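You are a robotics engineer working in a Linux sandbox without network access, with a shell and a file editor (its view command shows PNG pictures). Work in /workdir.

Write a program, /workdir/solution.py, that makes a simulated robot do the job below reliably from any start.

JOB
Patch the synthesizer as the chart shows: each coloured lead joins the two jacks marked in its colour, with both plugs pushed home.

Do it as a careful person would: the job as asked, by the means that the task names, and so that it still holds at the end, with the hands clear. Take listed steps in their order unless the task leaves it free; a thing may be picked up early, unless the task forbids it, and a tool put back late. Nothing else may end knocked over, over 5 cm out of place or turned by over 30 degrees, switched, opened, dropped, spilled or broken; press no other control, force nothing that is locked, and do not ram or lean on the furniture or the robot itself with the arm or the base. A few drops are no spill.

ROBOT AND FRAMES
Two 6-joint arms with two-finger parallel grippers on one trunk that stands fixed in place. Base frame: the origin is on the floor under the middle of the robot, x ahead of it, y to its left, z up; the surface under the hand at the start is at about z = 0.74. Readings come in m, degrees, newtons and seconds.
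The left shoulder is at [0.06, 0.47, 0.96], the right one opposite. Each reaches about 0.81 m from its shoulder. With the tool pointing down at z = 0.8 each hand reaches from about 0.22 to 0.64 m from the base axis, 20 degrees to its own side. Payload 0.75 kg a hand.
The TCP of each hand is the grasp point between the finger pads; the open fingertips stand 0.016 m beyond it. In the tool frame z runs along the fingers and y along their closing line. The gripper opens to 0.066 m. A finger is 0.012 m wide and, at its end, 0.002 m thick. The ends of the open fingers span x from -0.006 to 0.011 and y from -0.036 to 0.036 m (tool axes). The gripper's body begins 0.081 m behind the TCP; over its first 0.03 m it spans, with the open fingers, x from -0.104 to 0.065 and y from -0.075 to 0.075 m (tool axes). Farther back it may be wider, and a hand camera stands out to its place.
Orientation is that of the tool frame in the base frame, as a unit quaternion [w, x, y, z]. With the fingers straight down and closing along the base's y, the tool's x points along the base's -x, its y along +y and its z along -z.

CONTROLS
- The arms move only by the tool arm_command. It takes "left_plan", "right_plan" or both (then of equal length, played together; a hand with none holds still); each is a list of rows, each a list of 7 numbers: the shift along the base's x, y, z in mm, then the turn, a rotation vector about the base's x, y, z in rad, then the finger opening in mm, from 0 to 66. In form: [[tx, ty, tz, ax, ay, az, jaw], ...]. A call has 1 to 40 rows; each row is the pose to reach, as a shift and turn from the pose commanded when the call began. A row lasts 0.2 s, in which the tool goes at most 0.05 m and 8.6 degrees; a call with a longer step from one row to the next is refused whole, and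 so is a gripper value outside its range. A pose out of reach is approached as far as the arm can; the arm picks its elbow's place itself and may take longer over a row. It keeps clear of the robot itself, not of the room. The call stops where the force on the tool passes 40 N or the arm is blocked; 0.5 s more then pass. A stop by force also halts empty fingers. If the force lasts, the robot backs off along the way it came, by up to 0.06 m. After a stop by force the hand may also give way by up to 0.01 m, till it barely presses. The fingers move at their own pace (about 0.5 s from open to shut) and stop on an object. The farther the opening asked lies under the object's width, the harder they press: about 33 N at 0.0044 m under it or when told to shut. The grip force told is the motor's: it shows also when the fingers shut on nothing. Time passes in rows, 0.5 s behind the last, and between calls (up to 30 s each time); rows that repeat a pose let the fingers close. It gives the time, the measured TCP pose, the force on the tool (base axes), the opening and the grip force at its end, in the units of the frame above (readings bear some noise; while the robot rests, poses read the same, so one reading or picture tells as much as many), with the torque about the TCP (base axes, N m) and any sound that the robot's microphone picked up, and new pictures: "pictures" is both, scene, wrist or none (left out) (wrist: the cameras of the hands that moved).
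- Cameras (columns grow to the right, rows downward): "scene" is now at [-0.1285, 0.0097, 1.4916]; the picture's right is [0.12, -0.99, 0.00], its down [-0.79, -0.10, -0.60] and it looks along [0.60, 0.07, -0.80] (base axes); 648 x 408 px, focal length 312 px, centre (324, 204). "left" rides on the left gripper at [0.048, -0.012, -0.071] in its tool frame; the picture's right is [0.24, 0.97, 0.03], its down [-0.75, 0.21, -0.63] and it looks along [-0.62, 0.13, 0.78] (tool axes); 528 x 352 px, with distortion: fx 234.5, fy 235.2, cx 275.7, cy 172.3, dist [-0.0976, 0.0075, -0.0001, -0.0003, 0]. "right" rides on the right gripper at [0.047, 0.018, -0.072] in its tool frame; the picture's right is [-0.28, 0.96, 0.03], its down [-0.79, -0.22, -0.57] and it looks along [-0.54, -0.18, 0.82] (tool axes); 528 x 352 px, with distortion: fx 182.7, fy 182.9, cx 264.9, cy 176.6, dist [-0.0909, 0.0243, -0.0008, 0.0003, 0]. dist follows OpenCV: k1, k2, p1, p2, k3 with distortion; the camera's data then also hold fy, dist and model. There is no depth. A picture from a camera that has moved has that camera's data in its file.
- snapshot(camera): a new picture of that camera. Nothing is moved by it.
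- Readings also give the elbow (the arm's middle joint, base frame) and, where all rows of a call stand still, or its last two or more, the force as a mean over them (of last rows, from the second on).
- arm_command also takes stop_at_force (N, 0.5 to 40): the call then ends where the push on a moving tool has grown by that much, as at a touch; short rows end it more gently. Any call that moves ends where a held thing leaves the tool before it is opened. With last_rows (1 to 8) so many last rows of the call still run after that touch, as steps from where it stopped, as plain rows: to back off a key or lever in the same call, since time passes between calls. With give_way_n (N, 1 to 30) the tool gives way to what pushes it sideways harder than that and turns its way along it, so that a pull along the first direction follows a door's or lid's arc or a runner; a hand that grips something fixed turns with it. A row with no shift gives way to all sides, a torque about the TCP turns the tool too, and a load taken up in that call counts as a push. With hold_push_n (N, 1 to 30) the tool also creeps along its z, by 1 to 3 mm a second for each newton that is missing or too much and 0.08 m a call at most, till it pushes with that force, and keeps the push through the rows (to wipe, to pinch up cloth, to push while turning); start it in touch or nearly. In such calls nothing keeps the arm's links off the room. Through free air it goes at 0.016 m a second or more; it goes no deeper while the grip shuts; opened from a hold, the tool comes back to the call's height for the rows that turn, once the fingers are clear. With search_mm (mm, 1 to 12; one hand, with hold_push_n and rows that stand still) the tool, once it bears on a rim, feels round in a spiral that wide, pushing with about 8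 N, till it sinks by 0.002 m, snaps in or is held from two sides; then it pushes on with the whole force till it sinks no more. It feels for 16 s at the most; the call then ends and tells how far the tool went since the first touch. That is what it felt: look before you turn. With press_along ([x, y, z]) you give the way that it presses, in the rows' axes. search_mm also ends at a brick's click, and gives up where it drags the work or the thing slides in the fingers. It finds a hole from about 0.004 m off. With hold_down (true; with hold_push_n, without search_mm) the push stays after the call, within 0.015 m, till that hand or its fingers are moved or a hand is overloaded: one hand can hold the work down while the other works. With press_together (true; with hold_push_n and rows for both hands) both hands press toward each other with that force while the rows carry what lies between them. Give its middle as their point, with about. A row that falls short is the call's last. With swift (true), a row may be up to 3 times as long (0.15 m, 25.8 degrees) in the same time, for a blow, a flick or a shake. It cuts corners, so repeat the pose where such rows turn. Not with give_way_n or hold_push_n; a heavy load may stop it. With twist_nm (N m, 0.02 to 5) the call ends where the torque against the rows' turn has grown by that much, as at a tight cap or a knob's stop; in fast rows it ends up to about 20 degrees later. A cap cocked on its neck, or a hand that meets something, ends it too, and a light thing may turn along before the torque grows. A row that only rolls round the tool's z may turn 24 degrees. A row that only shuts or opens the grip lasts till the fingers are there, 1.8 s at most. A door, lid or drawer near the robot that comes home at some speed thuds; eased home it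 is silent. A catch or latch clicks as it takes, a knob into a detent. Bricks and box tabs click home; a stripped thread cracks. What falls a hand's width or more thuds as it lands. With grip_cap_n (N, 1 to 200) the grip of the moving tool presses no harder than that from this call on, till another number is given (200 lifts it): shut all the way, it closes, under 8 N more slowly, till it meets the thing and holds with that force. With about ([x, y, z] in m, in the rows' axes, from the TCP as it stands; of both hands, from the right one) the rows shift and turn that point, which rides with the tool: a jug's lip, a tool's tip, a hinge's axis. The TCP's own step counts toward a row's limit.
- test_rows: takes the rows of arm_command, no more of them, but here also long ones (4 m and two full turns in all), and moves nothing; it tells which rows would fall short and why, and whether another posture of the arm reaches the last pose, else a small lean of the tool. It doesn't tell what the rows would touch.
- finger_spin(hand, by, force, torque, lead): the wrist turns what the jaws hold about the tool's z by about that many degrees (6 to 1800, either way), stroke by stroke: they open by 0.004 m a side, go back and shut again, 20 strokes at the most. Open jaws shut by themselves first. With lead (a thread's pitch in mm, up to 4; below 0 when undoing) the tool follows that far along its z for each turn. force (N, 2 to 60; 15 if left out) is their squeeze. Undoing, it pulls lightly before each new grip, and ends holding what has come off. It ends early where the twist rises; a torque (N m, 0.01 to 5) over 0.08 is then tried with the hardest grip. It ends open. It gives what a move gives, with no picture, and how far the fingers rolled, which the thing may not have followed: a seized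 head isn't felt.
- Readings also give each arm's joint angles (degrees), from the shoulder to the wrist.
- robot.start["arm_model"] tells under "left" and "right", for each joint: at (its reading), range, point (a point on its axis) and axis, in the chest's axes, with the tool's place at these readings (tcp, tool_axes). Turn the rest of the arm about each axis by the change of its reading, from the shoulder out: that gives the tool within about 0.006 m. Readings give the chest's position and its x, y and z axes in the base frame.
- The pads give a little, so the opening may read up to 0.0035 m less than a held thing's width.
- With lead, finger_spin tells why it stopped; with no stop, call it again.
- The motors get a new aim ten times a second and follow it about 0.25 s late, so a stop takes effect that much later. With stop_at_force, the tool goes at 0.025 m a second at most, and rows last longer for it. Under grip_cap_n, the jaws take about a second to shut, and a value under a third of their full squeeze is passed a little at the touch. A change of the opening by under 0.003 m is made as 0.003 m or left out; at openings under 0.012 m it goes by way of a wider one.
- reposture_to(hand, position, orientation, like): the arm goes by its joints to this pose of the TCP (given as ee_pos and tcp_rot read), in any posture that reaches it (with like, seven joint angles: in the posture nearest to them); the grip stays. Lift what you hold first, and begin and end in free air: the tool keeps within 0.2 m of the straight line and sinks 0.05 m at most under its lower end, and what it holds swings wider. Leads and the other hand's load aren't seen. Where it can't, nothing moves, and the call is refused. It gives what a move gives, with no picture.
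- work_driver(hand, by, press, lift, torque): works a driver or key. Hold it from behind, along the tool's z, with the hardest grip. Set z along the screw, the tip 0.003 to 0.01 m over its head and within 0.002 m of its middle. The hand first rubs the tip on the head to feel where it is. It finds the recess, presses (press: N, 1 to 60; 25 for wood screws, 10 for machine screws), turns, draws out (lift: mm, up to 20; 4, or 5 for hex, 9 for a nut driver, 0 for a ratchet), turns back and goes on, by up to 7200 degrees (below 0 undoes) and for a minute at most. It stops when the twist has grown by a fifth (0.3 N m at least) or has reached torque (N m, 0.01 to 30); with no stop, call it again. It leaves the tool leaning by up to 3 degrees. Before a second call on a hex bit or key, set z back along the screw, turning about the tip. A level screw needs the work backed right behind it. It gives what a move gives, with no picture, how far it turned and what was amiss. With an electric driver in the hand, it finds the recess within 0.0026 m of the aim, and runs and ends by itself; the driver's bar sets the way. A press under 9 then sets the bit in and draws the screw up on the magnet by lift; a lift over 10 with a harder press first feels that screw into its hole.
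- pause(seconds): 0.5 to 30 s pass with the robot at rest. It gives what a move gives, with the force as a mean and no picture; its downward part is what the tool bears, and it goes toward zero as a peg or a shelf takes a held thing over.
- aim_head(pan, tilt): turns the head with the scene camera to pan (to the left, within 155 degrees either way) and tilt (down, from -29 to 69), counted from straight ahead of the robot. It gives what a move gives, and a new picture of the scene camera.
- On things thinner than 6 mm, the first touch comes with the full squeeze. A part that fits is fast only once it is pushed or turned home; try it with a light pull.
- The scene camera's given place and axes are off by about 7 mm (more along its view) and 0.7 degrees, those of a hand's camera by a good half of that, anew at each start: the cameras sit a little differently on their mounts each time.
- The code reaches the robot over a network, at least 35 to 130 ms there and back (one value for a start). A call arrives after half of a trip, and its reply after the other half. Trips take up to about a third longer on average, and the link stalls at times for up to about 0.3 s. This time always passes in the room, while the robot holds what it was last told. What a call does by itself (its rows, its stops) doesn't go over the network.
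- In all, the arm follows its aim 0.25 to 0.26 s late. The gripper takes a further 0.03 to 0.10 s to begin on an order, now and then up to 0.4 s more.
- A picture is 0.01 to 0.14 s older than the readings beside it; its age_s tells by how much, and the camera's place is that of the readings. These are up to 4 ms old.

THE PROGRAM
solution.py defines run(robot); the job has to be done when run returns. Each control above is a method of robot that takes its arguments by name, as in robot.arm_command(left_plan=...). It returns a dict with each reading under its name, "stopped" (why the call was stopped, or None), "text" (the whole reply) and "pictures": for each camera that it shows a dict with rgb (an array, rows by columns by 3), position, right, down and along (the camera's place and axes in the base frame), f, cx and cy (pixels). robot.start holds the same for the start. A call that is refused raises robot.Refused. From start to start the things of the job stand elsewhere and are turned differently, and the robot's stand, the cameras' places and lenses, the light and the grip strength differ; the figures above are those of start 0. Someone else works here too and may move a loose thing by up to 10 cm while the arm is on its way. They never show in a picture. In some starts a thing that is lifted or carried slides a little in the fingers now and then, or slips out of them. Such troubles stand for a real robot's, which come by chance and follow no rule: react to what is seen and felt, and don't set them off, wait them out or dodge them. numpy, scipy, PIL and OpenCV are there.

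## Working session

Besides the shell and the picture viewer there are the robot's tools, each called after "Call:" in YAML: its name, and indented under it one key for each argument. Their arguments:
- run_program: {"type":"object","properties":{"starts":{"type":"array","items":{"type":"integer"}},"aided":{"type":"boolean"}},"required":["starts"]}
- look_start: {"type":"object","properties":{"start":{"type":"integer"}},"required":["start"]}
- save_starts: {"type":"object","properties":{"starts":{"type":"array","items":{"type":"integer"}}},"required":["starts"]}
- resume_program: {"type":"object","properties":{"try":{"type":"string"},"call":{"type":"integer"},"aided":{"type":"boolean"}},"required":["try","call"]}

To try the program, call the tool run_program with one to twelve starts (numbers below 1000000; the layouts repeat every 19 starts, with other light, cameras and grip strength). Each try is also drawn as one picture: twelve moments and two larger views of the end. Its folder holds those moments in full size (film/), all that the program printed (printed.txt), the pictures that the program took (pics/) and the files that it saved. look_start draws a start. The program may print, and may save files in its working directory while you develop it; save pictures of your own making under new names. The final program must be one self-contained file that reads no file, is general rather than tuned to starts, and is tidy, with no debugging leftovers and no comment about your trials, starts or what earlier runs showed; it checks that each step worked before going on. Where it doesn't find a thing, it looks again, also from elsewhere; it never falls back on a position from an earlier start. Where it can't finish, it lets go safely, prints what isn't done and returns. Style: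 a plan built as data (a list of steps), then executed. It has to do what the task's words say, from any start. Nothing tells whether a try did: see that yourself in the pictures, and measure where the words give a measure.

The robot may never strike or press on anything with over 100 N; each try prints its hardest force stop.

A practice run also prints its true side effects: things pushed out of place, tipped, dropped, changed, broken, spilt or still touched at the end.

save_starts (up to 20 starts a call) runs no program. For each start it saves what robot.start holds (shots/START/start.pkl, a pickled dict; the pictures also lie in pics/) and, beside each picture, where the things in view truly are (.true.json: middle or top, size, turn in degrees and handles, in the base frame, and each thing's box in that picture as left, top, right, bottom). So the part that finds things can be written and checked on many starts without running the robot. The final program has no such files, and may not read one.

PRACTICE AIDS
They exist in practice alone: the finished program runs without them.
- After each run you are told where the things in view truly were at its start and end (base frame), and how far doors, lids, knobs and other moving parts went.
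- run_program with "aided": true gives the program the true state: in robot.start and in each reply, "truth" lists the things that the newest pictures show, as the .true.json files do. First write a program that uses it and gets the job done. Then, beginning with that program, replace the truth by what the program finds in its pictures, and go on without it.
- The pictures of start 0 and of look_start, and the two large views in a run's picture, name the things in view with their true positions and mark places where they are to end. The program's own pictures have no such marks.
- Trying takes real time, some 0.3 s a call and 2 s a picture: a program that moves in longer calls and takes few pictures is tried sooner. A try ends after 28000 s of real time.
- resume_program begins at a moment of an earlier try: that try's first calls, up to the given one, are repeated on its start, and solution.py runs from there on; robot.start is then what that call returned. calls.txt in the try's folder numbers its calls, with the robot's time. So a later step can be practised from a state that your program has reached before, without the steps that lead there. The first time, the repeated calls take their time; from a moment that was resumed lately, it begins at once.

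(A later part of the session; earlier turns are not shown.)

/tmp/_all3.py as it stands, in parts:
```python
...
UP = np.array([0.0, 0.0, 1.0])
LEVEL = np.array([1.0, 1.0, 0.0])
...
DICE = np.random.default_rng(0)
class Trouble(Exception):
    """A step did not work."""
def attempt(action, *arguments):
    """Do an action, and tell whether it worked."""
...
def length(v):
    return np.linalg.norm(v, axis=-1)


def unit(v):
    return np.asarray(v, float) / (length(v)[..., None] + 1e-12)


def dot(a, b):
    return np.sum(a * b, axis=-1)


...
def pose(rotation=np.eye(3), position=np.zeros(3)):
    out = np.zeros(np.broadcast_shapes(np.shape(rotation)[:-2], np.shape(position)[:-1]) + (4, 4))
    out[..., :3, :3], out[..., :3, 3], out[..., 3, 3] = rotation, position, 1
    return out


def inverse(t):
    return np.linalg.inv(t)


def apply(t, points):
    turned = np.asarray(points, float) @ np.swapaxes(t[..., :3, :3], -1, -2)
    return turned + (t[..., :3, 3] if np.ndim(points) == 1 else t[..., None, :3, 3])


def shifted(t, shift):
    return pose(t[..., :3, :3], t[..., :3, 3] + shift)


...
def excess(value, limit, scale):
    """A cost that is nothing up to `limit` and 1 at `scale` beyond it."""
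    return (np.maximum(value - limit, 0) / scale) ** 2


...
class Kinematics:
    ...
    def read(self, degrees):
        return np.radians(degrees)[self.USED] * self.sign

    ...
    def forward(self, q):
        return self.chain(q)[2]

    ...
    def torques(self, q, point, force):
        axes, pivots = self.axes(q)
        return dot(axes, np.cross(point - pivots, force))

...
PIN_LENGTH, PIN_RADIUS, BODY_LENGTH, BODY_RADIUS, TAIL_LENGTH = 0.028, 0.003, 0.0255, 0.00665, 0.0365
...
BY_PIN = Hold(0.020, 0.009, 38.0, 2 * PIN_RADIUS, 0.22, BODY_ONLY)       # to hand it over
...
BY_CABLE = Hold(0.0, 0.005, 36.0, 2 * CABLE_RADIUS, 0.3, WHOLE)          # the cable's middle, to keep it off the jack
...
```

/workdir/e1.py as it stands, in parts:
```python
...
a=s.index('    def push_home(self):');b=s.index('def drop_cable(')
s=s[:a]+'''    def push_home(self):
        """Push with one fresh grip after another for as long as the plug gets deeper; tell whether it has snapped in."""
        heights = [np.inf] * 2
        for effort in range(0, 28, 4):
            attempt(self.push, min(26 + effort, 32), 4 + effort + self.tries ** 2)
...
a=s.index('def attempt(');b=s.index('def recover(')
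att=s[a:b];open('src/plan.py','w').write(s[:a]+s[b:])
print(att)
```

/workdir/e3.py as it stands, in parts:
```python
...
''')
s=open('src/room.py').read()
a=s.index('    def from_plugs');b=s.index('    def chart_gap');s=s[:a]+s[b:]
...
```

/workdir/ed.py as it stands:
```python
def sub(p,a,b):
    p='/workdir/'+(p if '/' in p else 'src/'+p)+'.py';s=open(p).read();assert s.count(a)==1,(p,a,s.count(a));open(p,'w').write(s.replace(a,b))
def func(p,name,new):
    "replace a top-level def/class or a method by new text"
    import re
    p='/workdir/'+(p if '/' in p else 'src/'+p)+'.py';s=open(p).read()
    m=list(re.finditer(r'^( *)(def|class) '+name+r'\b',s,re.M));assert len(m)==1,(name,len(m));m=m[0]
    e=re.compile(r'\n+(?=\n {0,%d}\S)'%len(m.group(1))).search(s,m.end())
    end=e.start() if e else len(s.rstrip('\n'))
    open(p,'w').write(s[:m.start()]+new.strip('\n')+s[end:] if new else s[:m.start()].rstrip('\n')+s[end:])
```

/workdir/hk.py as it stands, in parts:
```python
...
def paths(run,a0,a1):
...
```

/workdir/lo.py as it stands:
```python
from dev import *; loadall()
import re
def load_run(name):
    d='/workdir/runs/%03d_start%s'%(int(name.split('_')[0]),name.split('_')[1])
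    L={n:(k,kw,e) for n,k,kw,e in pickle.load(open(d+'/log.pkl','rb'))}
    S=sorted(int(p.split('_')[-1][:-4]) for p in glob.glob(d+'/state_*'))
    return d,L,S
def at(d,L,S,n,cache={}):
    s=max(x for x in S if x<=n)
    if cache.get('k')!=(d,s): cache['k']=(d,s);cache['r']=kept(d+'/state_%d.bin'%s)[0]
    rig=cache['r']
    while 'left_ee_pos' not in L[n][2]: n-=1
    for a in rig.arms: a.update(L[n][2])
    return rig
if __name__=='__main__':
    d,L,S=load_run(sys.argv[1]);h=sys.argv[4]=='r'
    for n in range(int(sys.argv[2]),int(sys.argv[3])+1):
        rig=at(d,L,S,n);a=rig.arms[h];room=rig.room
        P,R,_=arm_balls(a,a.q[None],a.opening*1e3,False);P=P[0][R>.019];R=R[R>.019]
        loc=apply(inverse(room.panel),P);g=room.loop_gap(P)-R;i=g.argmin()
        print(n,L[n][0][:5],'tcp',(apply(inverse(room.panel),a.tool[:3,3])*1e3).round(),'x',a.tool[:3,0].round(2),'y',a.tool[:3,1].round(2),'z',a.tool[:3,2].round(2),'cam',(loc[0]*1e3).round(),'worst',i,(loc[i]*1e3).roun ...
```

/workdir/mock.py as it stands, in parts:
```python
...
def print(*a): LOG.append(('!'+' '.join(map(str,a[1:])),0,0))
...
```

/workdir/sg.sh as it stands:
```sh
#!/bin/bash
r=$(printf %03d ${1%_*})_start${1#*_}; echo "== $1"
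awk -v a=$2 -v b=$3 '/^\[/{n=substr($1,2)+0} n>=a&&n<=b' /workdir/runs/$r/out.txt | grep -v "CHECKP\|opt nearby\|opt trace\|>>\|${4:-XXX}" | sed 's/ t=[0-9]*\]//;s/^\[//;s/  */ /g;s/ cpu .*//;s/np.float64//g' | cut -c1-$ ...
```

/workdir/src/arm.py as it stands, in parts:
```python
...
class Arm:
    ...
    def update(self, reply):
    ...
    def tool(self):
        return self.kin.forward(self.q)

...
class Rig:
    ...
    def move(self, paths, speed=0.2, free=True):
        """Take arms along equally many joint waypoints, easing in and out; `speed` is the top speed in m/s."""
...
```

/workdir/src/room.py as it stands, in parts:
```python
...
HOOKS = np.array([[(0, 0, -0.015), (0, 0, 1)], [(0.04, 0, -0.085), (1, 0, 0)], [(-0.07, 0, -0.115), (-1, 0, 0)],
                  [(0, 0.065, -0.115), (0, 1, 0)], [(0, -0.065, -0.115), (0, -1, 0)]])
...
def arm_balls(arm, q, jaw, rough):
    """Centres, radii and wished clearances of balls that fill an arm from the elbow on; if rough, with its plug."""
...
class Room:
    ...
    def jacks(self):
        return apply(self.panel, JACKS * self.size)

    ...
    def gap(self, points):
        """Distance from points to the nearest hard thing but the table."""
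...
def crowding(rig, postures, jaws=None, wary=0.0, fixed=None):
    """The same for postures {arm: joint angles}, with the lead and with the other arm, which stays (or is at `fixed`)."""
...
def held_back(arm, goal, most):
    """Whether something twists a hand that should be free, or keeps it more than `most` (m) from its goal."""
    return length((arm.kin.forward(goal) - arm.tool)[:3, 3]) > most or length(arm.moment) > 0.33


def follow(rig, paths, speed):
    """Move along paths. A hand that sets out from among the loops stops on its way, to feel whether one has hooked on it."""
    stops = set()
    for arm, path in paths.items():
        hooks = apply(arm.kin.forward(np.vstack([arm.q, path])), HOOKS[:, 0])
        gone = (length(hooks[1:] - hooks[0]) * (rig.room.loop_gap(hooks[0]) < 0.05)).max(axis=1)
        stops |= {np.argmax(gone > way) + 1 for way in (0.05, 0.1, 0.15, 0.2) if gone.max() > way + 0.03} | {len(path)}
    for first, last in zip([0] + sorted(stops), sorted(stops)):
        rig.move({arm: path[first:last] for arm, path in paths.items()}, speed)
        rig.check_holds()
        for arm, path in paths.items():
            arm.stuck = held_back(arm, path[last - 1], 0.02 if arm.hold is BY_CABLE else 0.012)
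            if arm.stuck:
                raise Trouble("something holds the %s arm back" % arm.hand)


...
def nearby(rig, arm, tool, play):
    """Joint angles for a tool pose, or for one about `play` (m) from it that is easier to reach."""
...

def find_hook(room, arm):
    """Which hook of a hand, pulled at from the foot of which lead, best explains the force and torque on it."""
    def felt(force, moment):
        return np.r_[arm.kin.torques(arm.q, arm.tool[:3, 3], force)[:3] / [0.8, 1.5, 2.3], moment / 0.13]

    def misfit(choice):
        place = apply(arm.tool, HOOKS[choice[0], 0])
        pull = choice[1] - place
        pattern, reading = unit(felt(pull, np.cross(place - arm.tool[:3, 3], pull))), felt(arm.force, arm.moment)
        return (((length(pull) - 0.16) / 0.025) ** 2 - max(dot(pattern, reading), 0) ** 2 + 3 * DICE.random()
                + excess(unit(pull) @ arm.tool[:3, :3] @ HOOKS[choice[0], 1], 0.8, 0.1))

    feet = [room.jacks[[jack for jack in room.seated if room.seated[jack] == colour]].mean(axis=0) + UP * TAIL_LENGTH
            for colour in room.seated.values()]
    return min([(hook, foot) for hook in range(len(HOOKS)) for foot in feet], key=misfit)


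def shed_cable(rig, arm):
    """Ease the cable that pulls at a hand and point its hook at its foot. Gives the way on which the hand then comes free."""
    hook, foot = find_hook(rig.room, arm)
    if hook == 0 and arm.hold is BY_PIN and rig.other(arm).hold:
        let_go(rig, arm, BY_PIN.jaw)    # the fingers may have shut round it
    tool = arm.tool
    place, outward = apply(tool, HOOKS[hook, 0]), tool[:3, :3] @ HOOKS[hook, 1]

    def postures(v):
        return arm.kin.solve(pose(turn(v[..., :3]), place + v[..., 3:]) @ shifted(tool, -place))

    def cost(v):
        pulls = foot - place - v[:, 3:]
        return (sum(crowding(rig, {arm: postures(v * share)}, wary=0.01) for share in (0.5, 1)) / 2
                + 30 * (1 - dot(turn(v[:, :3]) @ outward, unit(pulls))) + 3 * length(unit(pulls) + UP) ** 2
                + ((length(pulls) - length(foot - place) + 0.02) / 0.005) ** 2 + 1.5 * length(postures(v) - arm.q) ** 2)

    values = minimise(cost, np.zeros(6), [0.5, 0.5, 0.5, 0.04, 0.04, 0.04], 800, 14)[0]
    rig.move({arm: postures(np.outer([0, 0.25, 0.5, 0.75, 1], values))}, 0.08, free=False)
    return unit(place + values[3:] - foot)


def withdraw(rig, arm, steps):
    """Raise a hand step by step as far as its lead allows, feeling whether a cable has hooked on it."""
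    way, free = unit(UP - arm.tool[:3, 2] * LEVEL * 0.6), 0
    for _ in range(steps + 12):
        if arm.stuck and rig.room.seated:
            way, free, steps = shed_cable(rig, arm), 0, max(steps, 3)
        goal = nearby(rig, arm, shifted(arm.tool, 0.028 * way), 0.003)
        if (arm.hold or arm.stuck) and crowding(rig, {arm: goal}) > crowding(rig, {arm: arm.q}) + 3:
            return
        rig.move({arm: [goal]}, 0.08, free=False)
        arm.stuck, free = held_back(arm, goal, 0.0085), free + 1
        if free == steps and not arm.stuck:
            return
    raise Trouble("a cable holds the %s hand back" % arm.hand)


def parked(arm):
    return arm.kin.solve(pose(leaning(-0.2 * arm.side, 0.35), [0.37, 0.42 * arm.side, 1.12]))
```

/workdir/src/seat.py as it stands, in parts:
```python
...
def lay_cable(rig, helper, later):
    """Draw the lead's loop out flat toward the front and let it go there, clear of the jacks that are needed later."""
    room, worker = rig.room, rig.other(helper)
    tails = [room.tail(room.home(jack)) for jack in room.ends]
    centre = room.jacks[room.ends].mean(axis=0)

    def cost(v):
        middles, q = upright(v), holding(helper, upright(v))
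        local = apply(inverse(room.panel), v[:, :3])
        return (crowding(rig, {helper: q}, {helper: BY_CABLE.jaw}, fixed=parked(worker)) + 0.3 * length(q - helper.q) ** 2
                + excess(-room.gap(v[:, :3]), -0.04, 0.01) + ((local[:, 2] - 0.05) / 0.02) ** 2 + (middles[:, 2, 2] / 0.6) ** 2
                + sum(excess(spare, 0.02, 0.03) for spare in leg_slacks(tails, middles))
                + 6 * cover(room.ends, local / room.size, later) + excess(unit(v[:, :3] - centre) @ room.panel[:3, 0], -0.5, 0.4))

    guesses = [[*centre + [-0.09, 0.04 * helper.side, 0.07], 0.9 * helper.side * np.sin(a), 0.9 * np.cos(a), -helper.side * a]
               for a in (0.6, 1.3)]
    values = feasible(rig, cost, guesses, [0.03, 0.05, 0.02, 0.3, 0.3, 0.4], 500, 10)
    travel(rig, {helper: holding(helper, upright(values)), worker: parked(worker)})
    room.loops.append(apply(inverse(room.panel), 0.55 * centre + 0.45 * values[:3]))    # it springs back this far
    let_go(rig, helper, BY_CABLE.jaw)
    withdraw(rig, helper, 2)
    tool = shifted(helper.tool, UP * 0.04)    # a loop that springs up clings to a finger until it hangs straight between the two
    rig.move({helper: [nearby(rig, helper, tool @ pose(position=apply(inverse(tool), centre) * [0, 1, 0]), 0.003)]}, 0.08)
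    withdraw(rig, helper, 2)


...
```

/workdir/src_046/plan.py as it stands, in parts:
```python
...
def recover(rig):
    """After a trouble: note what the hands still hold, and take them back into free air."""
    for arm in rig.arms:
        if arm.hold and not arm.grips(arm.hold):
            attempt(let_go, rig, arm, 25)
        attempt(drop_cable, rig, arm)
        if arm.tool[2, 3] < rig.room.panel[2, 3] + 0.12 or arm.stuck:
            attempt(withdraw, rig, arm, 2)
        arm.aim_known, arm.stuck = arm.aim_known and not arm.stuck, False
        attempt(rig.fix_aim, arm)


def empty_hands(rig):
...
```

```bash
cd /workdir && python - <<'E'
from ed import *
sub('room','length(arm.moment) > 0.33','length(arm.moment) > 0.31')
sub('room','0.02 if arm.hold is BY_CABLE else 0.012)','0.02 if arm.hold is BY_CABLE else 0.011)')
func('room','find_hook','''def find_hook(room, arm):
    """Which hook of a hand, pulled at from which lead's foot, best explains the force and torque on it; None if none does."""
    def felt(force, moment):    # in units of the joints' friction
        return np.r_[arm.kin.torques(arm.q, arm.tool[:3, 3], force)[:3] / [0.8, 1.5, 2.3], moment / 0.13]

    def misfit(hook, foot):
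        place = apply(arm.tool, HOOKS[hook, 0])
        pattern = unit(felt(foot - place, np.cross(place - arm.tool[:3, 3], foot - place)))
        return (((length(foot - place) - 0.16) / 0.025) ** 2 - max(dot(pattern, felt(arm.force, arm.moment)), 0) ** 2
                + 2 * excess(unit(foot - place) @ arm.tool[:3, :3] @ HOOKS[hook, 1], 0.7, 0.3) + 2 * DICE.random())

    feet = [room.jacks[[jack for jack in room.seated if room.seated[jack] == colour]].mean(axis=0) + UP * TAIL_LENGTH
            for colour in dict.fromkeys(room.seated.values())]
    least, hook, lead = min([(misfit(hook, foot), hook, lead) for hook in range(len(HOOKS)) for lead, foot in enumerate(feet)],
                            default=(0, 0, 0))
    return (hook, feet[lead]) if least < -4 else None
''')
s=open('src/room.py').read()
s=s.replace('''def shed_cable(rig, arm):
    """Ease the cable that pulls at a hand and point its hook at its foot. Gives the way on which the hand then comes free."""
    hook, foot = find_hook(rig.room, arm)
''','''def shed_cable(rig, arm, hook, foot):
    """Ease the cable that pulls at a hook and point that hook at the cable's foot. Gives the way on which it then comes off."""
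''')
open('src/room.py','w').write(s)
func('room','withdraw','''def withdraw(rig, arm, steps):
    """Raise a hand step by step as far as its lead allows, feeling whether a cable has hooked on it."""
    way, free = unit(UP - arm.tool[:3, 2] * LEVEL * 0.6), 0
    for _ in range(steps + 12):
        hooked = arm.stuck and find_hook(rig.room, arm)
        if hooked:
            way, steps = shed_cable(rig, arm, *hooked), 4
        goal = nearby(rig, arm, shifted(arm.tool, way * (0.016 if arm.stuck else 0.028)), 0.003)
        if (arm.hold or arm.stuck) and crowding(rig, {arm: goal}) > crowding(rig, {arm: arm.q}) + 3:
            return
        rig.move({arm: [goal]}, 0.08, free=False)
        arm.stuck = held_back(arm, goal, 0.0085)
        free = 0 if arm.stuck else free + 1
        if free == steps:
            return
    raise Trouble("a cable holds the %s hand back" % arm.hand)
''')
sub('plan','''        attempt(drop_cable, rig, arm)
        if arm.tool''','''        attempt(rig.fix_aim, arm)
        attempt(drop_cable, rig, arm)
        if arm.tool''')
sub('seat','''    rig.move({helper: [nearby(rig, helper, tool @ pose(position=apply(inverse(tool), centre) * [0, 1, 0]), 0.003)]}, 0.08)
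''','''    goal = nearby(rig, helper, tool @ pose(position=apply(inverse(tool), centre) * [0, 1, 0]), 0.003)
    follow(rig, {helper: np.linspace(helper.q, goal, 7)[1:]}, 0.08)
''')
E
grep -n "guess_aim\|fix_aim" src/*.py | cut -c1-140
cat > sh_.py <<'E'
from lo import *
import __main__,lo; __main__.__dict__.update({k:v for k,v in lo.__dict__.items() if not k.startswith('__')})
for spec in sys.argv[1:]:
    name,n=spec[:-1].split(':');n=int(n);d,L,S=load_run(name);rig=at(d,L,S,n);a=rig.arms[spec[-1]=='r'];room=rig.room
    room.loops=room.loops[::2]
    for m in rig.arms:
        if m.opening>.015: m.hold=None;m.jaw=m.opening*1e3
    h=find_hook(room,a)
    if not h: print(spec,None);continue
    def mv(paths,*x,**k):
        for q in paths[a]:
            T=a.kin.forward(q);p=apply(T,HOOKS[h[0],0]);P,R,_=arm_balls(a,q[None],a.jaw,False)
            print('   hook',(apply(inverse(room.panel),p)*1e3).round(),'d %.0f'%(1e3*length(h[1]-p)),'ang %.0f'%np.degrees(np.arccos(unit(h[1]-p)@T[:3,:3]@HOOKS[h[0],1])),'q',np.degrees(q).round(),'gap %.0f'%(1e3*(room.gap(P)-R).min()),'cr %.1f'%crowding(rig,{a:q})[0])
    rig.move=mv;rig.grip=lambda *a:print('   let go')
    print(spec,h[0],(apply(inverse(room.panel),h[1])*1e3).round());print('   way',shed_cable(rig,a,*h).round(2))
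E
python sh_.py 46_142:1352r 46_142:1353r 46_144:1339r 46_144:1147r 46_140:693l 46_99:1005l 45_120:958r 45_120:1218r 45_126:507l | tr -s ' '
```

```text
src/arm.py:24:        self.guess_aim()
src/arm.py:35:    def guess_aim(self):
src/arm.py:136:    def fix_aim(self, arm):
src/arm.py:156:                arm.guess_aim()
src/calib.py:74:        rig.fix_aim(arm)
src/plan.py:55:        attempt(rig.fix_aim, arm)
src/plan.py:60:        attempt(rig.fix_aim, arm)
src/seat.py:167:        rig.fix_aim(arm)
src/seat.py:265:    rig.fix_aim(arm)
46_142:1352r 1 [ 0. -21. 36.]
 hook [-106. -42. 137.] d 147 ang 93 q [ 61. 48. 59. -22. 27. 51.] gap 58 cr 0.4
 hook [-74. -42. 143.] d 131 ang 76 q [ 58. 49. 56. -28. 24. 55.] gap 72 cr 2.7
 hook [-41. -42. 149.] d 122 ang 57 q [ 56. 51. 53. -36. 21. 60.] gap 85 cr 3.1
 hook [ -9. -42. 155.] d 121 ang 37 q [ 54. 53. 48. -44. 19. 66.] gap 91 cr 2.3
 hook [ 23. -42. 161.] d 129 ang 17 q [ 52. 57. 42. -52. 17. 72.] gap 99 cr 1.7
 way [ 0.17 -0.18 0.97]
46_142:1353r 1 [-23. 0. 36.]
 hook [-87. -67. 149.] d 146 ang 84 q [ 58. 44. 63. -17. 28. 45.] gap 66 cr 0.3
 hook [-76. -51. 152.] d 137 ang 70 q [ 59. 47. 59. -29. 25. 49.] gap 84 cr 1.0
 hook [-65. -35. 156.] d 131 ang 55 q [ 59. 50. 54. -41. 22. 54.] gap 91 cr 1.2
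 hook [-54. -18. 159.] d 128 ang 38 q [ 60. 53. 48. -55. 19. 60.] gap 93 cr 1.1
 hook [-43. -2. 162.] d 127 ang 22 q [ 60. 57. 42. -68. 17. 65.] gap 97 cr 2.1
 way [-0.16 -0.01 0.99]
46_144:1339r 4 [-24. 0. 36.]
 hook [-126. -87. 177.] d 195 ang 103 q [ 77. 31. 91. -76. 47. 113.] gap 70 cr 0.0
 hook [-122. -45. 174.] d 174 ang 81 q [ 78. 35. 82. -75. 40. 115.] gap 78 cr 0.0
 hook [-119. -2. 170.] d 164 ang 57 q [ 78. 40. 73. -75. 33. 119.] gap 89 cr 0.1
 hook [-115. 40. 167.] d 163 ang 32 q [ 78. 45. 62. -74. 27. 122.] gap 102 cr 0.7
 hook [-111. 83. 163.] d 174 ang 8 q [ 78. 52. 49. -72. 21. 124.] gap 116 cr 2.0
 way [-0.52 0.44 0.73]
46_144:1147r 0 [ 0. -22. 36.]
 let go
 hook [-78. 75. 121.] d 151 ang 104 q [ 60. 38. 77. 64. 34. -68.] gap 72 cr 0.5
 hook [-59. 39. 130.] d 126 ang 84 q [ 56. 35. 78. 51. 40. -63.] gap 71 cr 1.9
 hook [-39. 2. 139.] d 112 ang 58 q [ 53. 32. 79. 40. 46. -61.] gap 77 cr 0.1
 hook [-19. -35. 148.] d 114 ang 29 q [ 51. 29. 78. 30. 52. -60.] gap 86 cr 0.0
 hook [ 0. -72. 158.] d 131 ang 4 q [ 48. 27. 77. 22. 58. -62.] gap 93 cr 0.0
 way [ 0.02 -0.38 0.92]
46_140:693l 4 [-24. 0. 36.]
 hook [-67. -6. 227.] d 196 ang 103 q [-43. 29. 79. -12. 53. 33.] gap 72 cr 0.0
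 hook [-37. -13. 218.] d 182 ang 80 q [-43. 33. 72. -3. 49. 39.] gap 77 cr 0.0
 hook [ -7. -21. 209.] d 174 ang 56 q [-43. 37. 66. 5. 42. 45.] gap 93 cr 0.0
 hook [ 23. -29. 200.] d 172 ang 31 q [-43. 40. 61. 13. 35. 51.] gap 116 cr 0.0
 hook [ 53. -37. 190.] d 176 ang 6 q [-43. 43. 57. 21. 25. 56.] gap 133 cr 0.1
 way [ 0.46 -0.15 0.88]
46_99:1005l 4 [ 0. -22. 36.]
 hook [-37. -41. 183.] d 152 ang 102 q [-49. 47. 55. 12. 52. -25.] gap 41 cr 1.3
 hook [-21. -21. 175.] d 140 ang 80 q [-48. 47. 54. 25. 56. -24.] gap 54 cr 0.0
 hook [ -5. -1. 167.] d 132 ang 56 q [-47. 48. 53. 37. 59. -22.] gap 65 cr 0.1
 hook [ 11. 19. 159.] d 130 ang 31 q [-47. 49. 52. 50. 60. -21.] gap 85 cr 0.1
 hook [ 27. 39. 151.] d 132 ang 6 q [-46. 50. 52. 63. 62. -21.] gap 99 cr 0.2
 way [0.24 0.45 0.86]
45_120:958r 0 [ 0. -22. 36.]
 hook [-71. -62. 175.] d 161 ang 36 q [ 54. 44. 41. 3. 100. -42.] gap 109 cr 0.1
 hook [-58. -57. 175.] d 154 ang 28 q [ 54. 44. 41. 2. 96. -42.] gap 110 cr 0.1
 hook [-44. -52. 175.] d 148 ang 19 q [ 53. 44. 42. 1. 91. -43.] gap 111 cr 0.1
 hook [-31. -47. 175.] d 144 ang 9 q [ 53. 43. 43. 0. 87. -43.] gap 109 cr 0.0
 hook [-18. -41. 175.] d 141 ang 0 q [ 52. 43. 43. -0. 82. -43.] gap 110 cr 0.0
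 way [-0.12 -0.14 0.98]
45_120:1218r 0 [ -0. -44. 36.]
 hook [ 7. -27. 180.] d 145 ang 62 q [ 43. 30. 80. 57. 36. -102.] gap 112 cr 0.0
 hook [ 5. -42. 173.] d 137 ang 49 q [ 42. 30. 78. 46. 41. -92.] gap 105 cr 0.0
 hook [ 4. -57. 167.] d 131 ang 36 q [ 41. 30. 76. 39. 47. -84.] gap 101 cr 0.0
 hook [ 2. -72. 160.] d 127 ang 23 q [ 40. 31. 74. 33. 54. -78.] gap 94 cr 0.0
 hook [ 0. -87. 154.] d 125 ang 10 q [ 40. 32. 71. 28. 61. -73.] gap 90 cr 0.0
 way [ 0.01 -0.35 0.94]
45_126:507l 0 [ 0. -87. 36.]
 hook [-54. -50. 180.] d 158 ang 25 q [-55. 36. 58. -25. 61. 2.] gap 111 cr 0.0
 hook [-46. -46. 175.] d 152 ang 20 q [-55. 37. 57. -22. 62. 1.] gap 107 cr 0.0
 hook [-38. -42. 170.] d 146 ang 14 q [-55. 38. 56. -20. 62. 1.] gap 104 cr 0.0
 hook [-30. -37. 166.] d 142 ang 8 q [-55. 39. 54. -17. 63. 0.] gap 100 cr 0.0
 hook [-22. -33. 161.] d 137 ang 2 q [-54. 40. 53. -14. 64. -0.] gap 98 cr 0.0
 way [-0.07 0.42 0.91]
```

```bash
cd /workdir && python - <<'E'
from ed import *
sub('room','    if hook == 0 and arm.hold is BY_PIN and','    if arm.hold is BY_PIN and')
E
W=150 ./sg.sh 46_147 99 176 'opt\|rings\|mv ' | cut -c1-130 | head -64; python vw.py 6 z 46_147:99-176
```

```text
== 46_147
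99 HAND_OVER left white
102 fit see_plug 0.89 d -2.1 -1.3 -1.5 tilt 1.5 0.2
104 fit see_plug 0.76 0.97 d -2.1 1.6 1.2 tilt 0.8 -0.5
106 grip r 0 12.5 F -6 -7 -2
106 closed held 8.3 0.0 23.2 phi 23.2
107 grip l 16.0 15.6 F -6 11 -5
110 fit see_slant 0.67 d 0.5 0.6 1.3 tilt -1.5 -0.0
111 fit see_own 0.74 d -0.9 -1.2 0.4 tilt -0.0 0.3
111 held see_slant 7.6 -1.1 23.7 lat 0.3 slid 0.4 0.74
111 slant held 7.6 -1.1 23.7 phi 21.7 0.67
111 CATCH_OTHER_END right white
113 fit see_plug 0.70 d 4.3 -3.4 -0.7 tilt -5.4 -0.5
113 fit see_plug 0.71 d 1.0 27.4 -8.5 tilt -1.4 29.5
113 fit see_plug 0.49 d -15.2 8.4 -4.0 tilt -12.3 1.4
113 fit see_plug 0.72 d -24.3 -12.8 -8.6 tilt -30.1 -16.7
113 fit see_plug 0.66 d 2.0 -31.3 -11.6 tilt -11.7 -30.9
113 fit see_plug 0.24 d 19.5 -16.8 -10.2 tilt 5.6 -10.8
113 fit see_plug 0.63 d 32.4 2.3 -12.4 tilt 23.9 10.7
115 fit see_plug 1.21 0.59 d -2.1 2.3 -0.3 tilt 1.4 -1.7
117 fit see_plug 0.88 1.19 0.62 d -0.1 0.2 0.2 tilt -0.1 -0.1
119 fit see_plug 0.92 d -0.1 -0.0 0.0 tilt -0.6 -0.1
121 fit see_plug 0.90 d -0.1 -0.1 0.0 tilt -0.4 -0.2
123 fit see_plug 0.90 d -0.1 -0.1 0.0 tilt -0.6 -0.2
125 fit see_plug 0.92 d -0.1 -0.1 0.0 tilt -0.4 -0.2
125 swing 0.0 -0.1 -0.1 0.0
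127 grip l 0 4.7 F -3 7 3
127 closed held -16.2 0.0 3.8 phi 73.9
127 PLUG_IN right white 22
131 fit see_own 0.87 d 1.5 -0.5 2.1 tilt 0.0 -0.2
131 held firm 9.9 -0.5 24.9 lat -0.2 slid 2.6 0.87
131 aim held 7.6 -1.1 23.7 phi 21.7 fix 0.0 0.0 0.0 tip 0.6 -0.3 41.2
135 SHOW_PLUG right white
137 fit see_slant 0.64 d 1.8 1.3 -0.3 tilt -0.2 -0.0
138 fit see_own 0.77 d -0.8 -1.2 0.8 tilt -0.0 -0.1
138 held see_slant 7.3 -1.1 24.4 lat -0.1 slid 0.0 0.77
138 slant held 7.3 -1.1 24.4 phi 21.5 0.64
Trouble: the white plug does not find its jack
138 RECOVER
138 PLUG_IN right white 22
142 fit see_own 0.76 d 2.4 0.1 2.0 tilt 0.0 -0.5
142 held firm 10.2 0.0 25.5 lat -0.5 slid 3.1 0.76
142 aim held 7.3 -1.1 24.4 phi 21.5 fix 0.0 0.0 0.0 tip 1.4 1.3 41.5
146 SHOW_PLUG right white
148 fit see_slant 0.69 d 2.1 2.8 -0.3 tilt 0.0 -0.0
149 fit see_own 1.06 d -0.0 -1.0 0.1 tilt 0.0 0.1
149 held see_slant 7.3 -1.0 24.5 lat 0.1 slid 0.0 1.06
149 slant held 7.3 -1.0 24.5 phi 21.6 0.69
Trouble: the white plug does not find its jack
149 RECOVER
150 grip r 66.0 65.9 F 7 6 6
150 HAND_OVER left white
153 fit see_plug 0.75 d -3.6 -1.8 -8.0 tilt 1.6 0.6
155 fit see_plug 0.72 0.69 d -1.9 1.7 0.5 tilt 0.7 -0.1
157 grip r 0 12.5 F -8 -5 -4
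157 closed held 8.4 0.0 23.0 phi 23.5
158 grip l 16.0 15.6 F -0 2 2
161 fit see_slant 1.09 d 0.0 -1.0 1.3 tilt -1.0 -0.0
162 fit see_own 0.74 d -1.6 -1.1 1.1 tilt -0.0 0.1
162 held see_slant 7.5 -1.0 23.9 lat 0.1 slid 0.4 0.74
162 slant held 7.5 -1.0 23.9 phi 22.5 1.09
162 CATCH_OTHER_END right white
164 fit see_plug 0.31 d 38.9 26.5 17.3 tilt -8.7 -12.1
164 fit see_plug 0.51 d 4.9 -14.1 -35.2 tilt -8.6 -16.7
```

View /workdir/v/a.png

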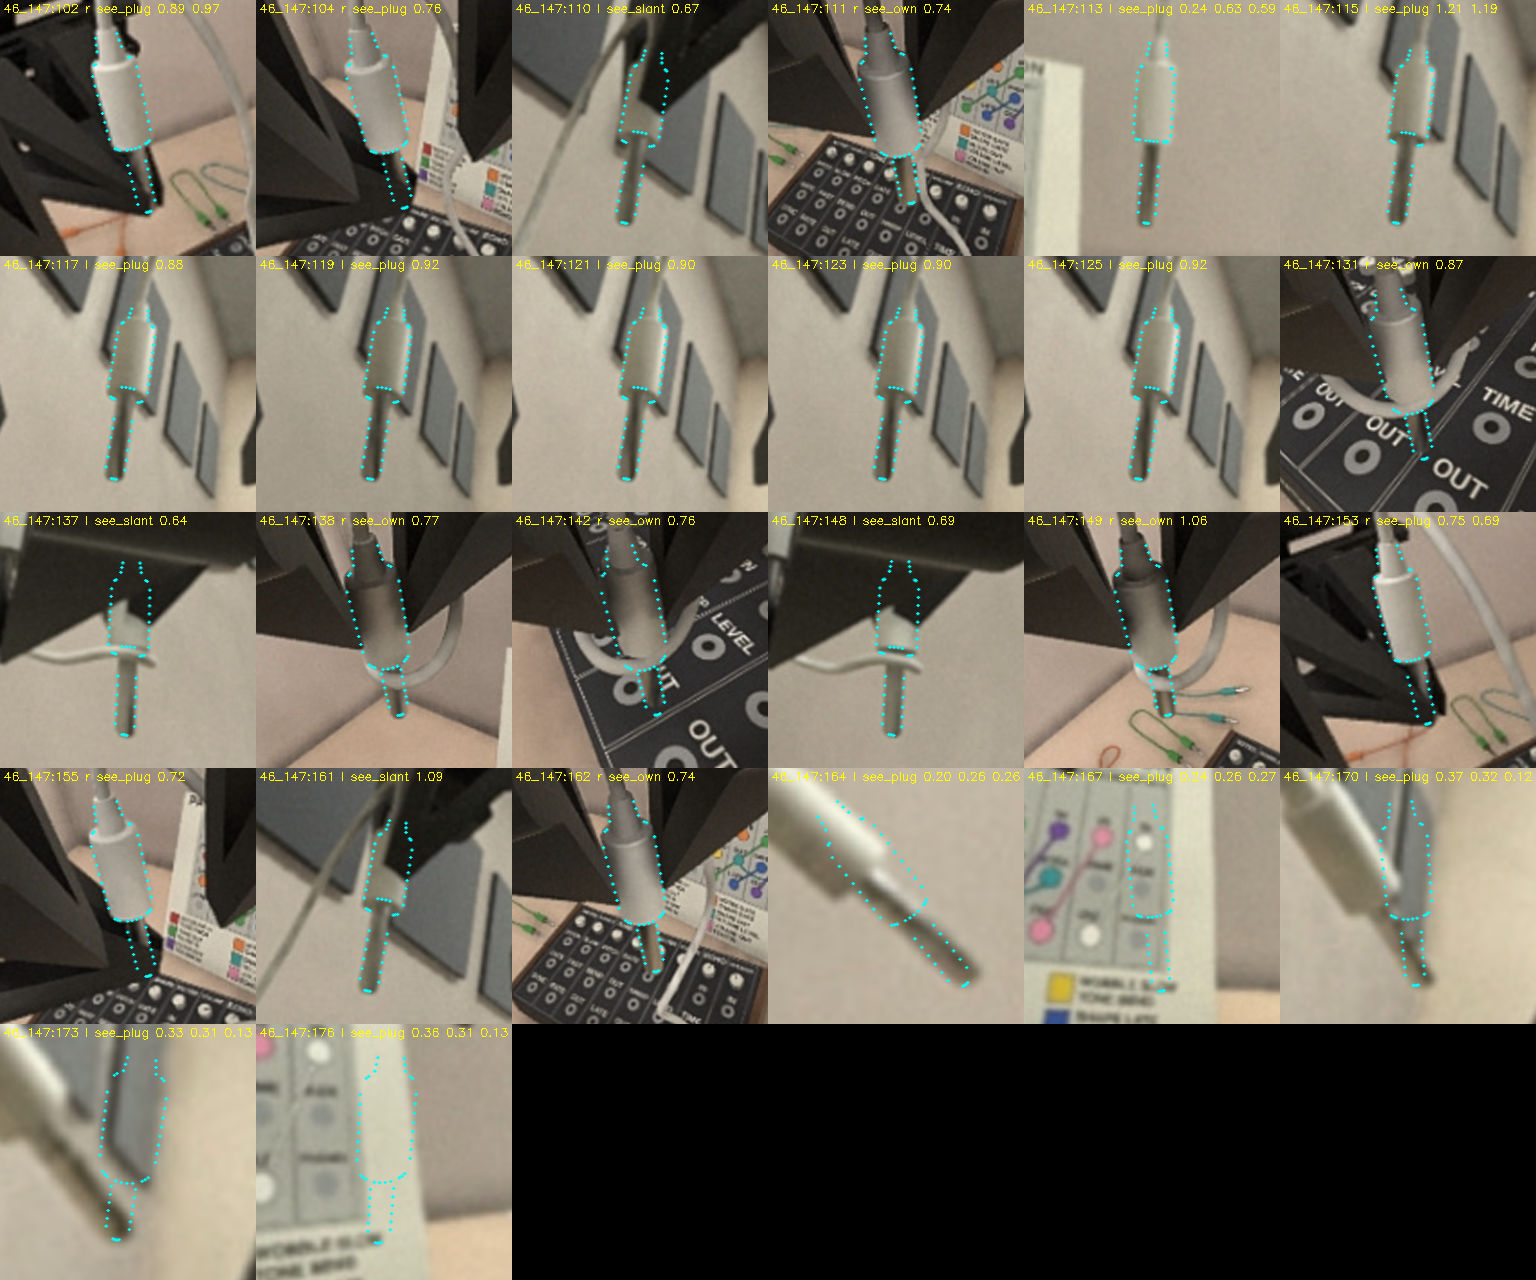

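```bash
cd /workdir && ls && wc -l src/*.py && python lint.py && cat exp/full.py
```

```text
br.py
build.py
ca.py
cg.py
ch2.py
ch3.py
ch4.py
ch5.py
chr.py
cn.py
crop.py
cv_.py
dev.py
e1.py
e2.py
e3.py
e4.py
e5.py
e6.py
e7.py
ed.py
exp
fe.py
fs.py
hb.py
hk.py
ho.py
id_.py
ins.py
km.py
lg.py
lint.py
lk.py
lo.py
m2.py
m3.py
mo.py
mock.py
mont.py
mt.py
o.sh
o1.txt
o2.txt
oc.py
op.py
op2.py
own.py
p1.py
p2.py
p3.py
p4.py
pics
pr.py
ps.py
pt.py
r1.py
r2.py
r3.py
r4.py
r5.py
r6.py
r7.py
r9.py
rf.py
risk.py
rod.py
runs
sc.py
seg.sh
sg.sh
sh_.py
shots
sm.py
sn.py
solution.py
src
src_029
src_034
src_036
src_036b
src_037
src_038
src_042
src_045
src_046
src_old
start0
t.py
t1.py
t2.py
t3.py
tc.py
td.py
tk.py
tp.py
tw.py
v
vw.py
w1.py
w2.py
w3.py
w4.py
w5.py
wb.py
wh.py
wk.py
wt.py
wv.py
zj.py
   191 src/arm.py
   141 src/calib.py
    63 src/cam.py
    72 src/chart.py
    58 src/colour.py
   299 src/hand.py
   208 src/kin.py
   144 src/panel.py
   229 src/pick.py
   102 src/plan.py
   229 src/plug.py
   327 src/room.py
   308 src/seat.py
  2371 total
shadows in vector {'x', 'y'}
shadows in frame {'x'}
shadows in panel_shade {'x', 'y'}
shadows in find_chart {'x'}
shadows in trace_cable {'side'}
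shadows in finger_balls {'x'}
shadows in survey_room {'x', 'y'}
shadows in search_lead {'x', 'y'}
shadows in meeting_place {'side'}
shadows in bend {'x', 'y'}
shadows in project {'x', 'y'}
shadows in rays {'x', 'y'}
shadows in standing {'x', 'y'}
shadows in match {'x'}
shadows in cost {'side'}
unused globals set() attrs set() lines 2371 longest 133
import sys, time
def _f(x, k=1, n=1):
    return " ".join(("%%.%df" % n) % v for v in np.ravel(x) * k)
def _caller(d=2):
    f = sys._getframe(d)
    while f.f_code.co_name in ("feasible", "w", "<lambda>", "<genexpr>", "go", "reach", "<listcomp>"): f = f.f_back
    return f.f_code.co_name
def _wrap(owner, name, after):
    d = owner if isinstance(owner, dict) else None
    f = d[name] if d else getattr(owner, name)
    def w(*a, **k):
        t0 = time.process_time(); r = f(*a, **k); after(_caller(), r, time.process_time() - t0, *a, **k); return r
    if d: d[name] = w
    else: setattr(owner, name, w)
VIEWS, FITS, G = {}, [], globals()
def _seen(who, v, dt, rig, arm=None):
    v.picture["n"] = PROXY.n
    VIEWS[PROXY.n] = dict(who=who if who != "shot" else _caller(4), cam=arm.hand if arm else "scene", place=v.place, tool=arm.tool if arm else None, jaw=arm.opening if arm else 0, colour=NOW[0],
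                          picture={**v.picture, "rgb": cv2.imencode(".jpg", v.rgb, [cv2.IMWRITE_JPEG_QUALITY, 96, cv2.IMWRITE_JPEG_SAMPLING_FACTOR, cv2.IMWRITE_JPEG_SAMPLING_FACTOR_444])[1]})
def _fit(who, r, dt, shots, guess, spread, *a, **k):
    FITS.append(dict(who=who, n=[s.view.picture["n"] for s in shots], colour=shots[0].colour, guess=guess, spread=spread, plug=r[0], scores=r[1]))
    d = inverse(guess) @ r[0]
    if who != "fitted": note("  fit", who, _f(r[1], 1, 2), "d", _f(d[:3, 3], 1e3), "tilt", _f(d[:2, 2], 57.3))
def _min(who, r, dt, *a, **k):
    if who not in ("plan_seating", "find_chart", "search_plug"): note("  opt", who, "%.1f" % r[1], _f(r[0], 1, 2) if len(r[0]) < 12 else "", "cpu %.1f" % dt)
def _move(who, r, dt, rig, paths, *a, **k):
    note("  mv", who, *["%s %s e %s F %s o %.1f" % (m.hand[0], _f(m.tool[:3, 3], 1e3, 0), _f((m.tool - m.kin.forward(p[-1]))[:3, 3], 1e3), _f(rig.reply[m.hand + "_force"], 1, 0), m.opening * 1e3) for m, p in paths.items()])
def _held(arm): return "held %s phi %.1f" % (_f(arm.held[:3, 3], 1e3), np.degrees(np.arctan2(arm.held[0, 2], arm.held[2, 2])))
NOW = [None]
_wrap(Rig, "look", _seen); _wrap(Rig, "look_round", _seen); _wrap(G, "find_plug", _fit); _wrap(G, "minimise", _min); _wrap(Rig, "move", _move)
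_wrap(Rig, "grip", lambda who, r, dt, rig, arm, jaw: note("  grip", arm.hand[0], jaw, "%.1f" % (arm.opening * 1e3), "F", _f(rig.reply[arm.hand + "_force"], 1, 0)))
_wrap(G, "close_on", lambda who, r, dt, rig, arm, *a: note("  closed", _held(arm)))
_wrap(G, "sight_panel", lambda who, r, dt, v, panel, *a: note("  rings", who, r and len(r[1])))
_wrap(G, "watch_swing", lambda who, r, dt, rig, arm, c, p: note("  swing %.1f" % (r[1] * 1e3), _f(apply(inverse(p), r[0][:3, 3]), 1e3)))
def _tip(rig, p):
    d = apply(p, UP * PIN_LENGTH * rig.room.size) - rig.room.jacks; return _f(d[np.argmin(length(d))], 1e3)
_wrap(G, "loose_plugs", lambda who, r, dt, *a: note("  loose", [(_f(p[:3, 3], 1e3, 0), round(s, 2)) for p, s in r]))
SEAT = [None]
def _st(): s = SEAT[0]; return _f(about(Z, -s.forward) @ s.tip, 1e3)
_wrap(Seating, "__init__", lambda who, r, dt, s, *a: SEAT.__setitem__(0, s))
def _aimed(who, r, dt, s, *a): note("  aim", _held(s.arm), "fix", _f(apply(s.fix, s.arm.tool[:3, 3]) - s.arm.tool[:3, 3], 1e3), "tip", _st())
_wrap(Seating, "take_aim", _aimed)
def _sh(who, r, dt, rig, arm, colour, *a):
    note("  held " + who, _f(r[0][:3, 3], 1e3), "lat %.1f slid %.1f" % (np.degrees(r[0][1, 2]), -1 if r[1] is None else r[1] * 1e3), _f(FITS[-1]["scores"], 1, 2))
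    FITS[-1]["plug"] = arm.tool @ r[0]
_wrap(G, "see_held", _sh)
_wrap(G, "see_slant", lambda who, r, dt, rig, arm, *a: note("  slant", _held(arm), _f(FITS[-2]["scores"], 1, 2)))
def _stroked(who, r, dt, s, aside, h):
    note("  @", "dry" if h > 0 else "dip", _st(), "F", _f(s.rig.reply[s.arm.hand + "_force"], 1, 0))
def _missed(who, r, dt, s, n, *a):
    if who == "find_hole" and (n[-1] == 12 or s.tip[2] < -0.006):
        note("  @ deep", _st(), n[-1])
        if s.tip[2] > -0.006: s.rig.look(s.arm)
def _laid(who, r, dt, rig, *a): rig.look_round()
_wrap(Seating, "press", _missed); _wrap(G, "lay_cable", lambda who, r, dt, rig, h, *a: rig.look(h))
_wrap(Seating, "stroke", _stroked)
_wrap(Seating, "press", lambda who, r, dt, s, n, *a: note("  @ press", n[-1], a, "SNAP" * s.rig.snapped, _st(), "lean", _f((about(Z, -s.forward) @ (s.fix @ s.arm.tool @ s.arm.held)[:3, 2])[:2], 57.3), "F", _f(s.rig.reply[s.arm.hand + "_force"], 1, 0)))
def _announce(name):
    f = G[name]
    def w(rig, *a, **k):
        note(name.upper(), *[getattr(x, "hand", x) for x in a if isinstance(x, (str, int, Arm))]); return f(rig, *a, **k)
    G[name] = w
for _n in ("pick_up", "hand_over", "catch_other_end", "plug_in", "recover", "show_plug", "put_down", "shed_cable", "take_cable", "lay_cable", "hang_anew", "unplug"): _announce(_n)
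_advance = advance
def advance(rig, step, *a):
    NOW[0] = step.colour
    if step.colour in FORCE and rig.room.anchor is not None and rig.other(a[0]).hold is BY_PIN:
        FORCE.remove(step.colour); print("NOT a trouble: forced drop"); let_go(rig, rig.other(a[0]), WIDE); a[2][pick_up] = 2; overlook(rig)
    if 'body' in FORCE: FORCE.remove('body'); a[2][pick_up] = 2
    if TROUBLES[0] >= LIMIT: raise Exception("too many troubles")
    for arm in rig.arms: arm.picture = {**arm.picture, "rgb": arm.picture["rgb"] * 0}
    rig.head_picture = {**rig.head_picture, "rgb": rig.head_picture["rgb"] * 0}; rig.reply = {**rig.reply, "pictures": None}
    checkpoint((rig, PLAN)); return _advance(rig, step, *a)
def main(robot, state):
    global PLAN
    try:
        if state:
            rig, PLAN = state; rig.retries = 0; [a.__dict__.update(stuck=False, gripped=a.held) for a in rig.arms]; PLAN = make_plan({s.colour: s.jacks for s in PLAN})
        else:
            rig = Rig(robot); assert any(attempt(survey_room, rig) and attempt(study_chart, rig) for _ in range(3)); PLAN = make_plan(rig.room.pairs)
        rig.room.__dict__ = {**Room(None, None).__dict__, **rig.room.__dict__}
        todo = [s for s in PLAN if not all(j in rig.room.seated for j in s.jacks)][:LEADS]
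        for step in todo * (1 if state else 2):
            carry_out(rig, step)
            if not all(j in rig.room.seated for j in step.jacks): print("GAVE UP", step.colour)
        overlook(rig)
        print("SEATED", len(rig.room.seated), rig.room.loose or "")
    finally:
        pickle.dump((VIEWS, FITS), open("views.pkl", "wb"))
_wrap(G, "search_lead", lambda who, r, dt, *a: note("  chosen %.1f" % r.cost, r.arm.hand, _f(r.plug[:3, 3], 1e3, 0), "entry", _f(r.entry, 1e3, 0), r.jaw))

def _standing(who, r, dt, s): FITS[-1]["plug"] = s.arm.tool @ FITS[-1]["plug"]; note("  @ standing", r is not None and _f(about(Z, -s.forward) @ ((s.fix @ r)[:3, 3] - s.home[:3, 3]), 1e3), _f(FITS[-1]["scores"], 1, 2))
_wrap(Seating, "see_standing", _standing)
_wrap(G, "let_go", lambda who, r, dt, rig, arm, *a: who == "plug_in" and rig.look(arm))
_wrap(Seating, "push_home", lambda who, r, dt, s, *a: r or print("NOT SNAPPED"))
_wrap(Seating, "pull_out", lambda who, r, dt, s: note("  pulled", r))
_wrap(Seating, "brush", lambda who, r, dt, s, *a: note("  @ brushed", _f(a, 1e3)))

TROUBLES = [0]
_wrap(G, "recover", lambda *a: TROUBLES.__setitem__(0, TROUBLES[0] + 1))
def _aimed2(who, r, dt, s): who == "unplug" and s.rig.look_round()
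_wrap(Seating, "pull_out", _aimed2); _wrap(G, "lift_lead", lambda who, r, dt, rig, arm: who == "unplug" and rig.look_round())
def _traced(who, r, dt, shot, p, way):
    VIEWS[PROXY.n]["trace"] = r[0]; note("  trace %.2f" % r[1], _f(r[0][5] - p[5], 1e3))
_wrap(G, "trace_cable", _traced)
```

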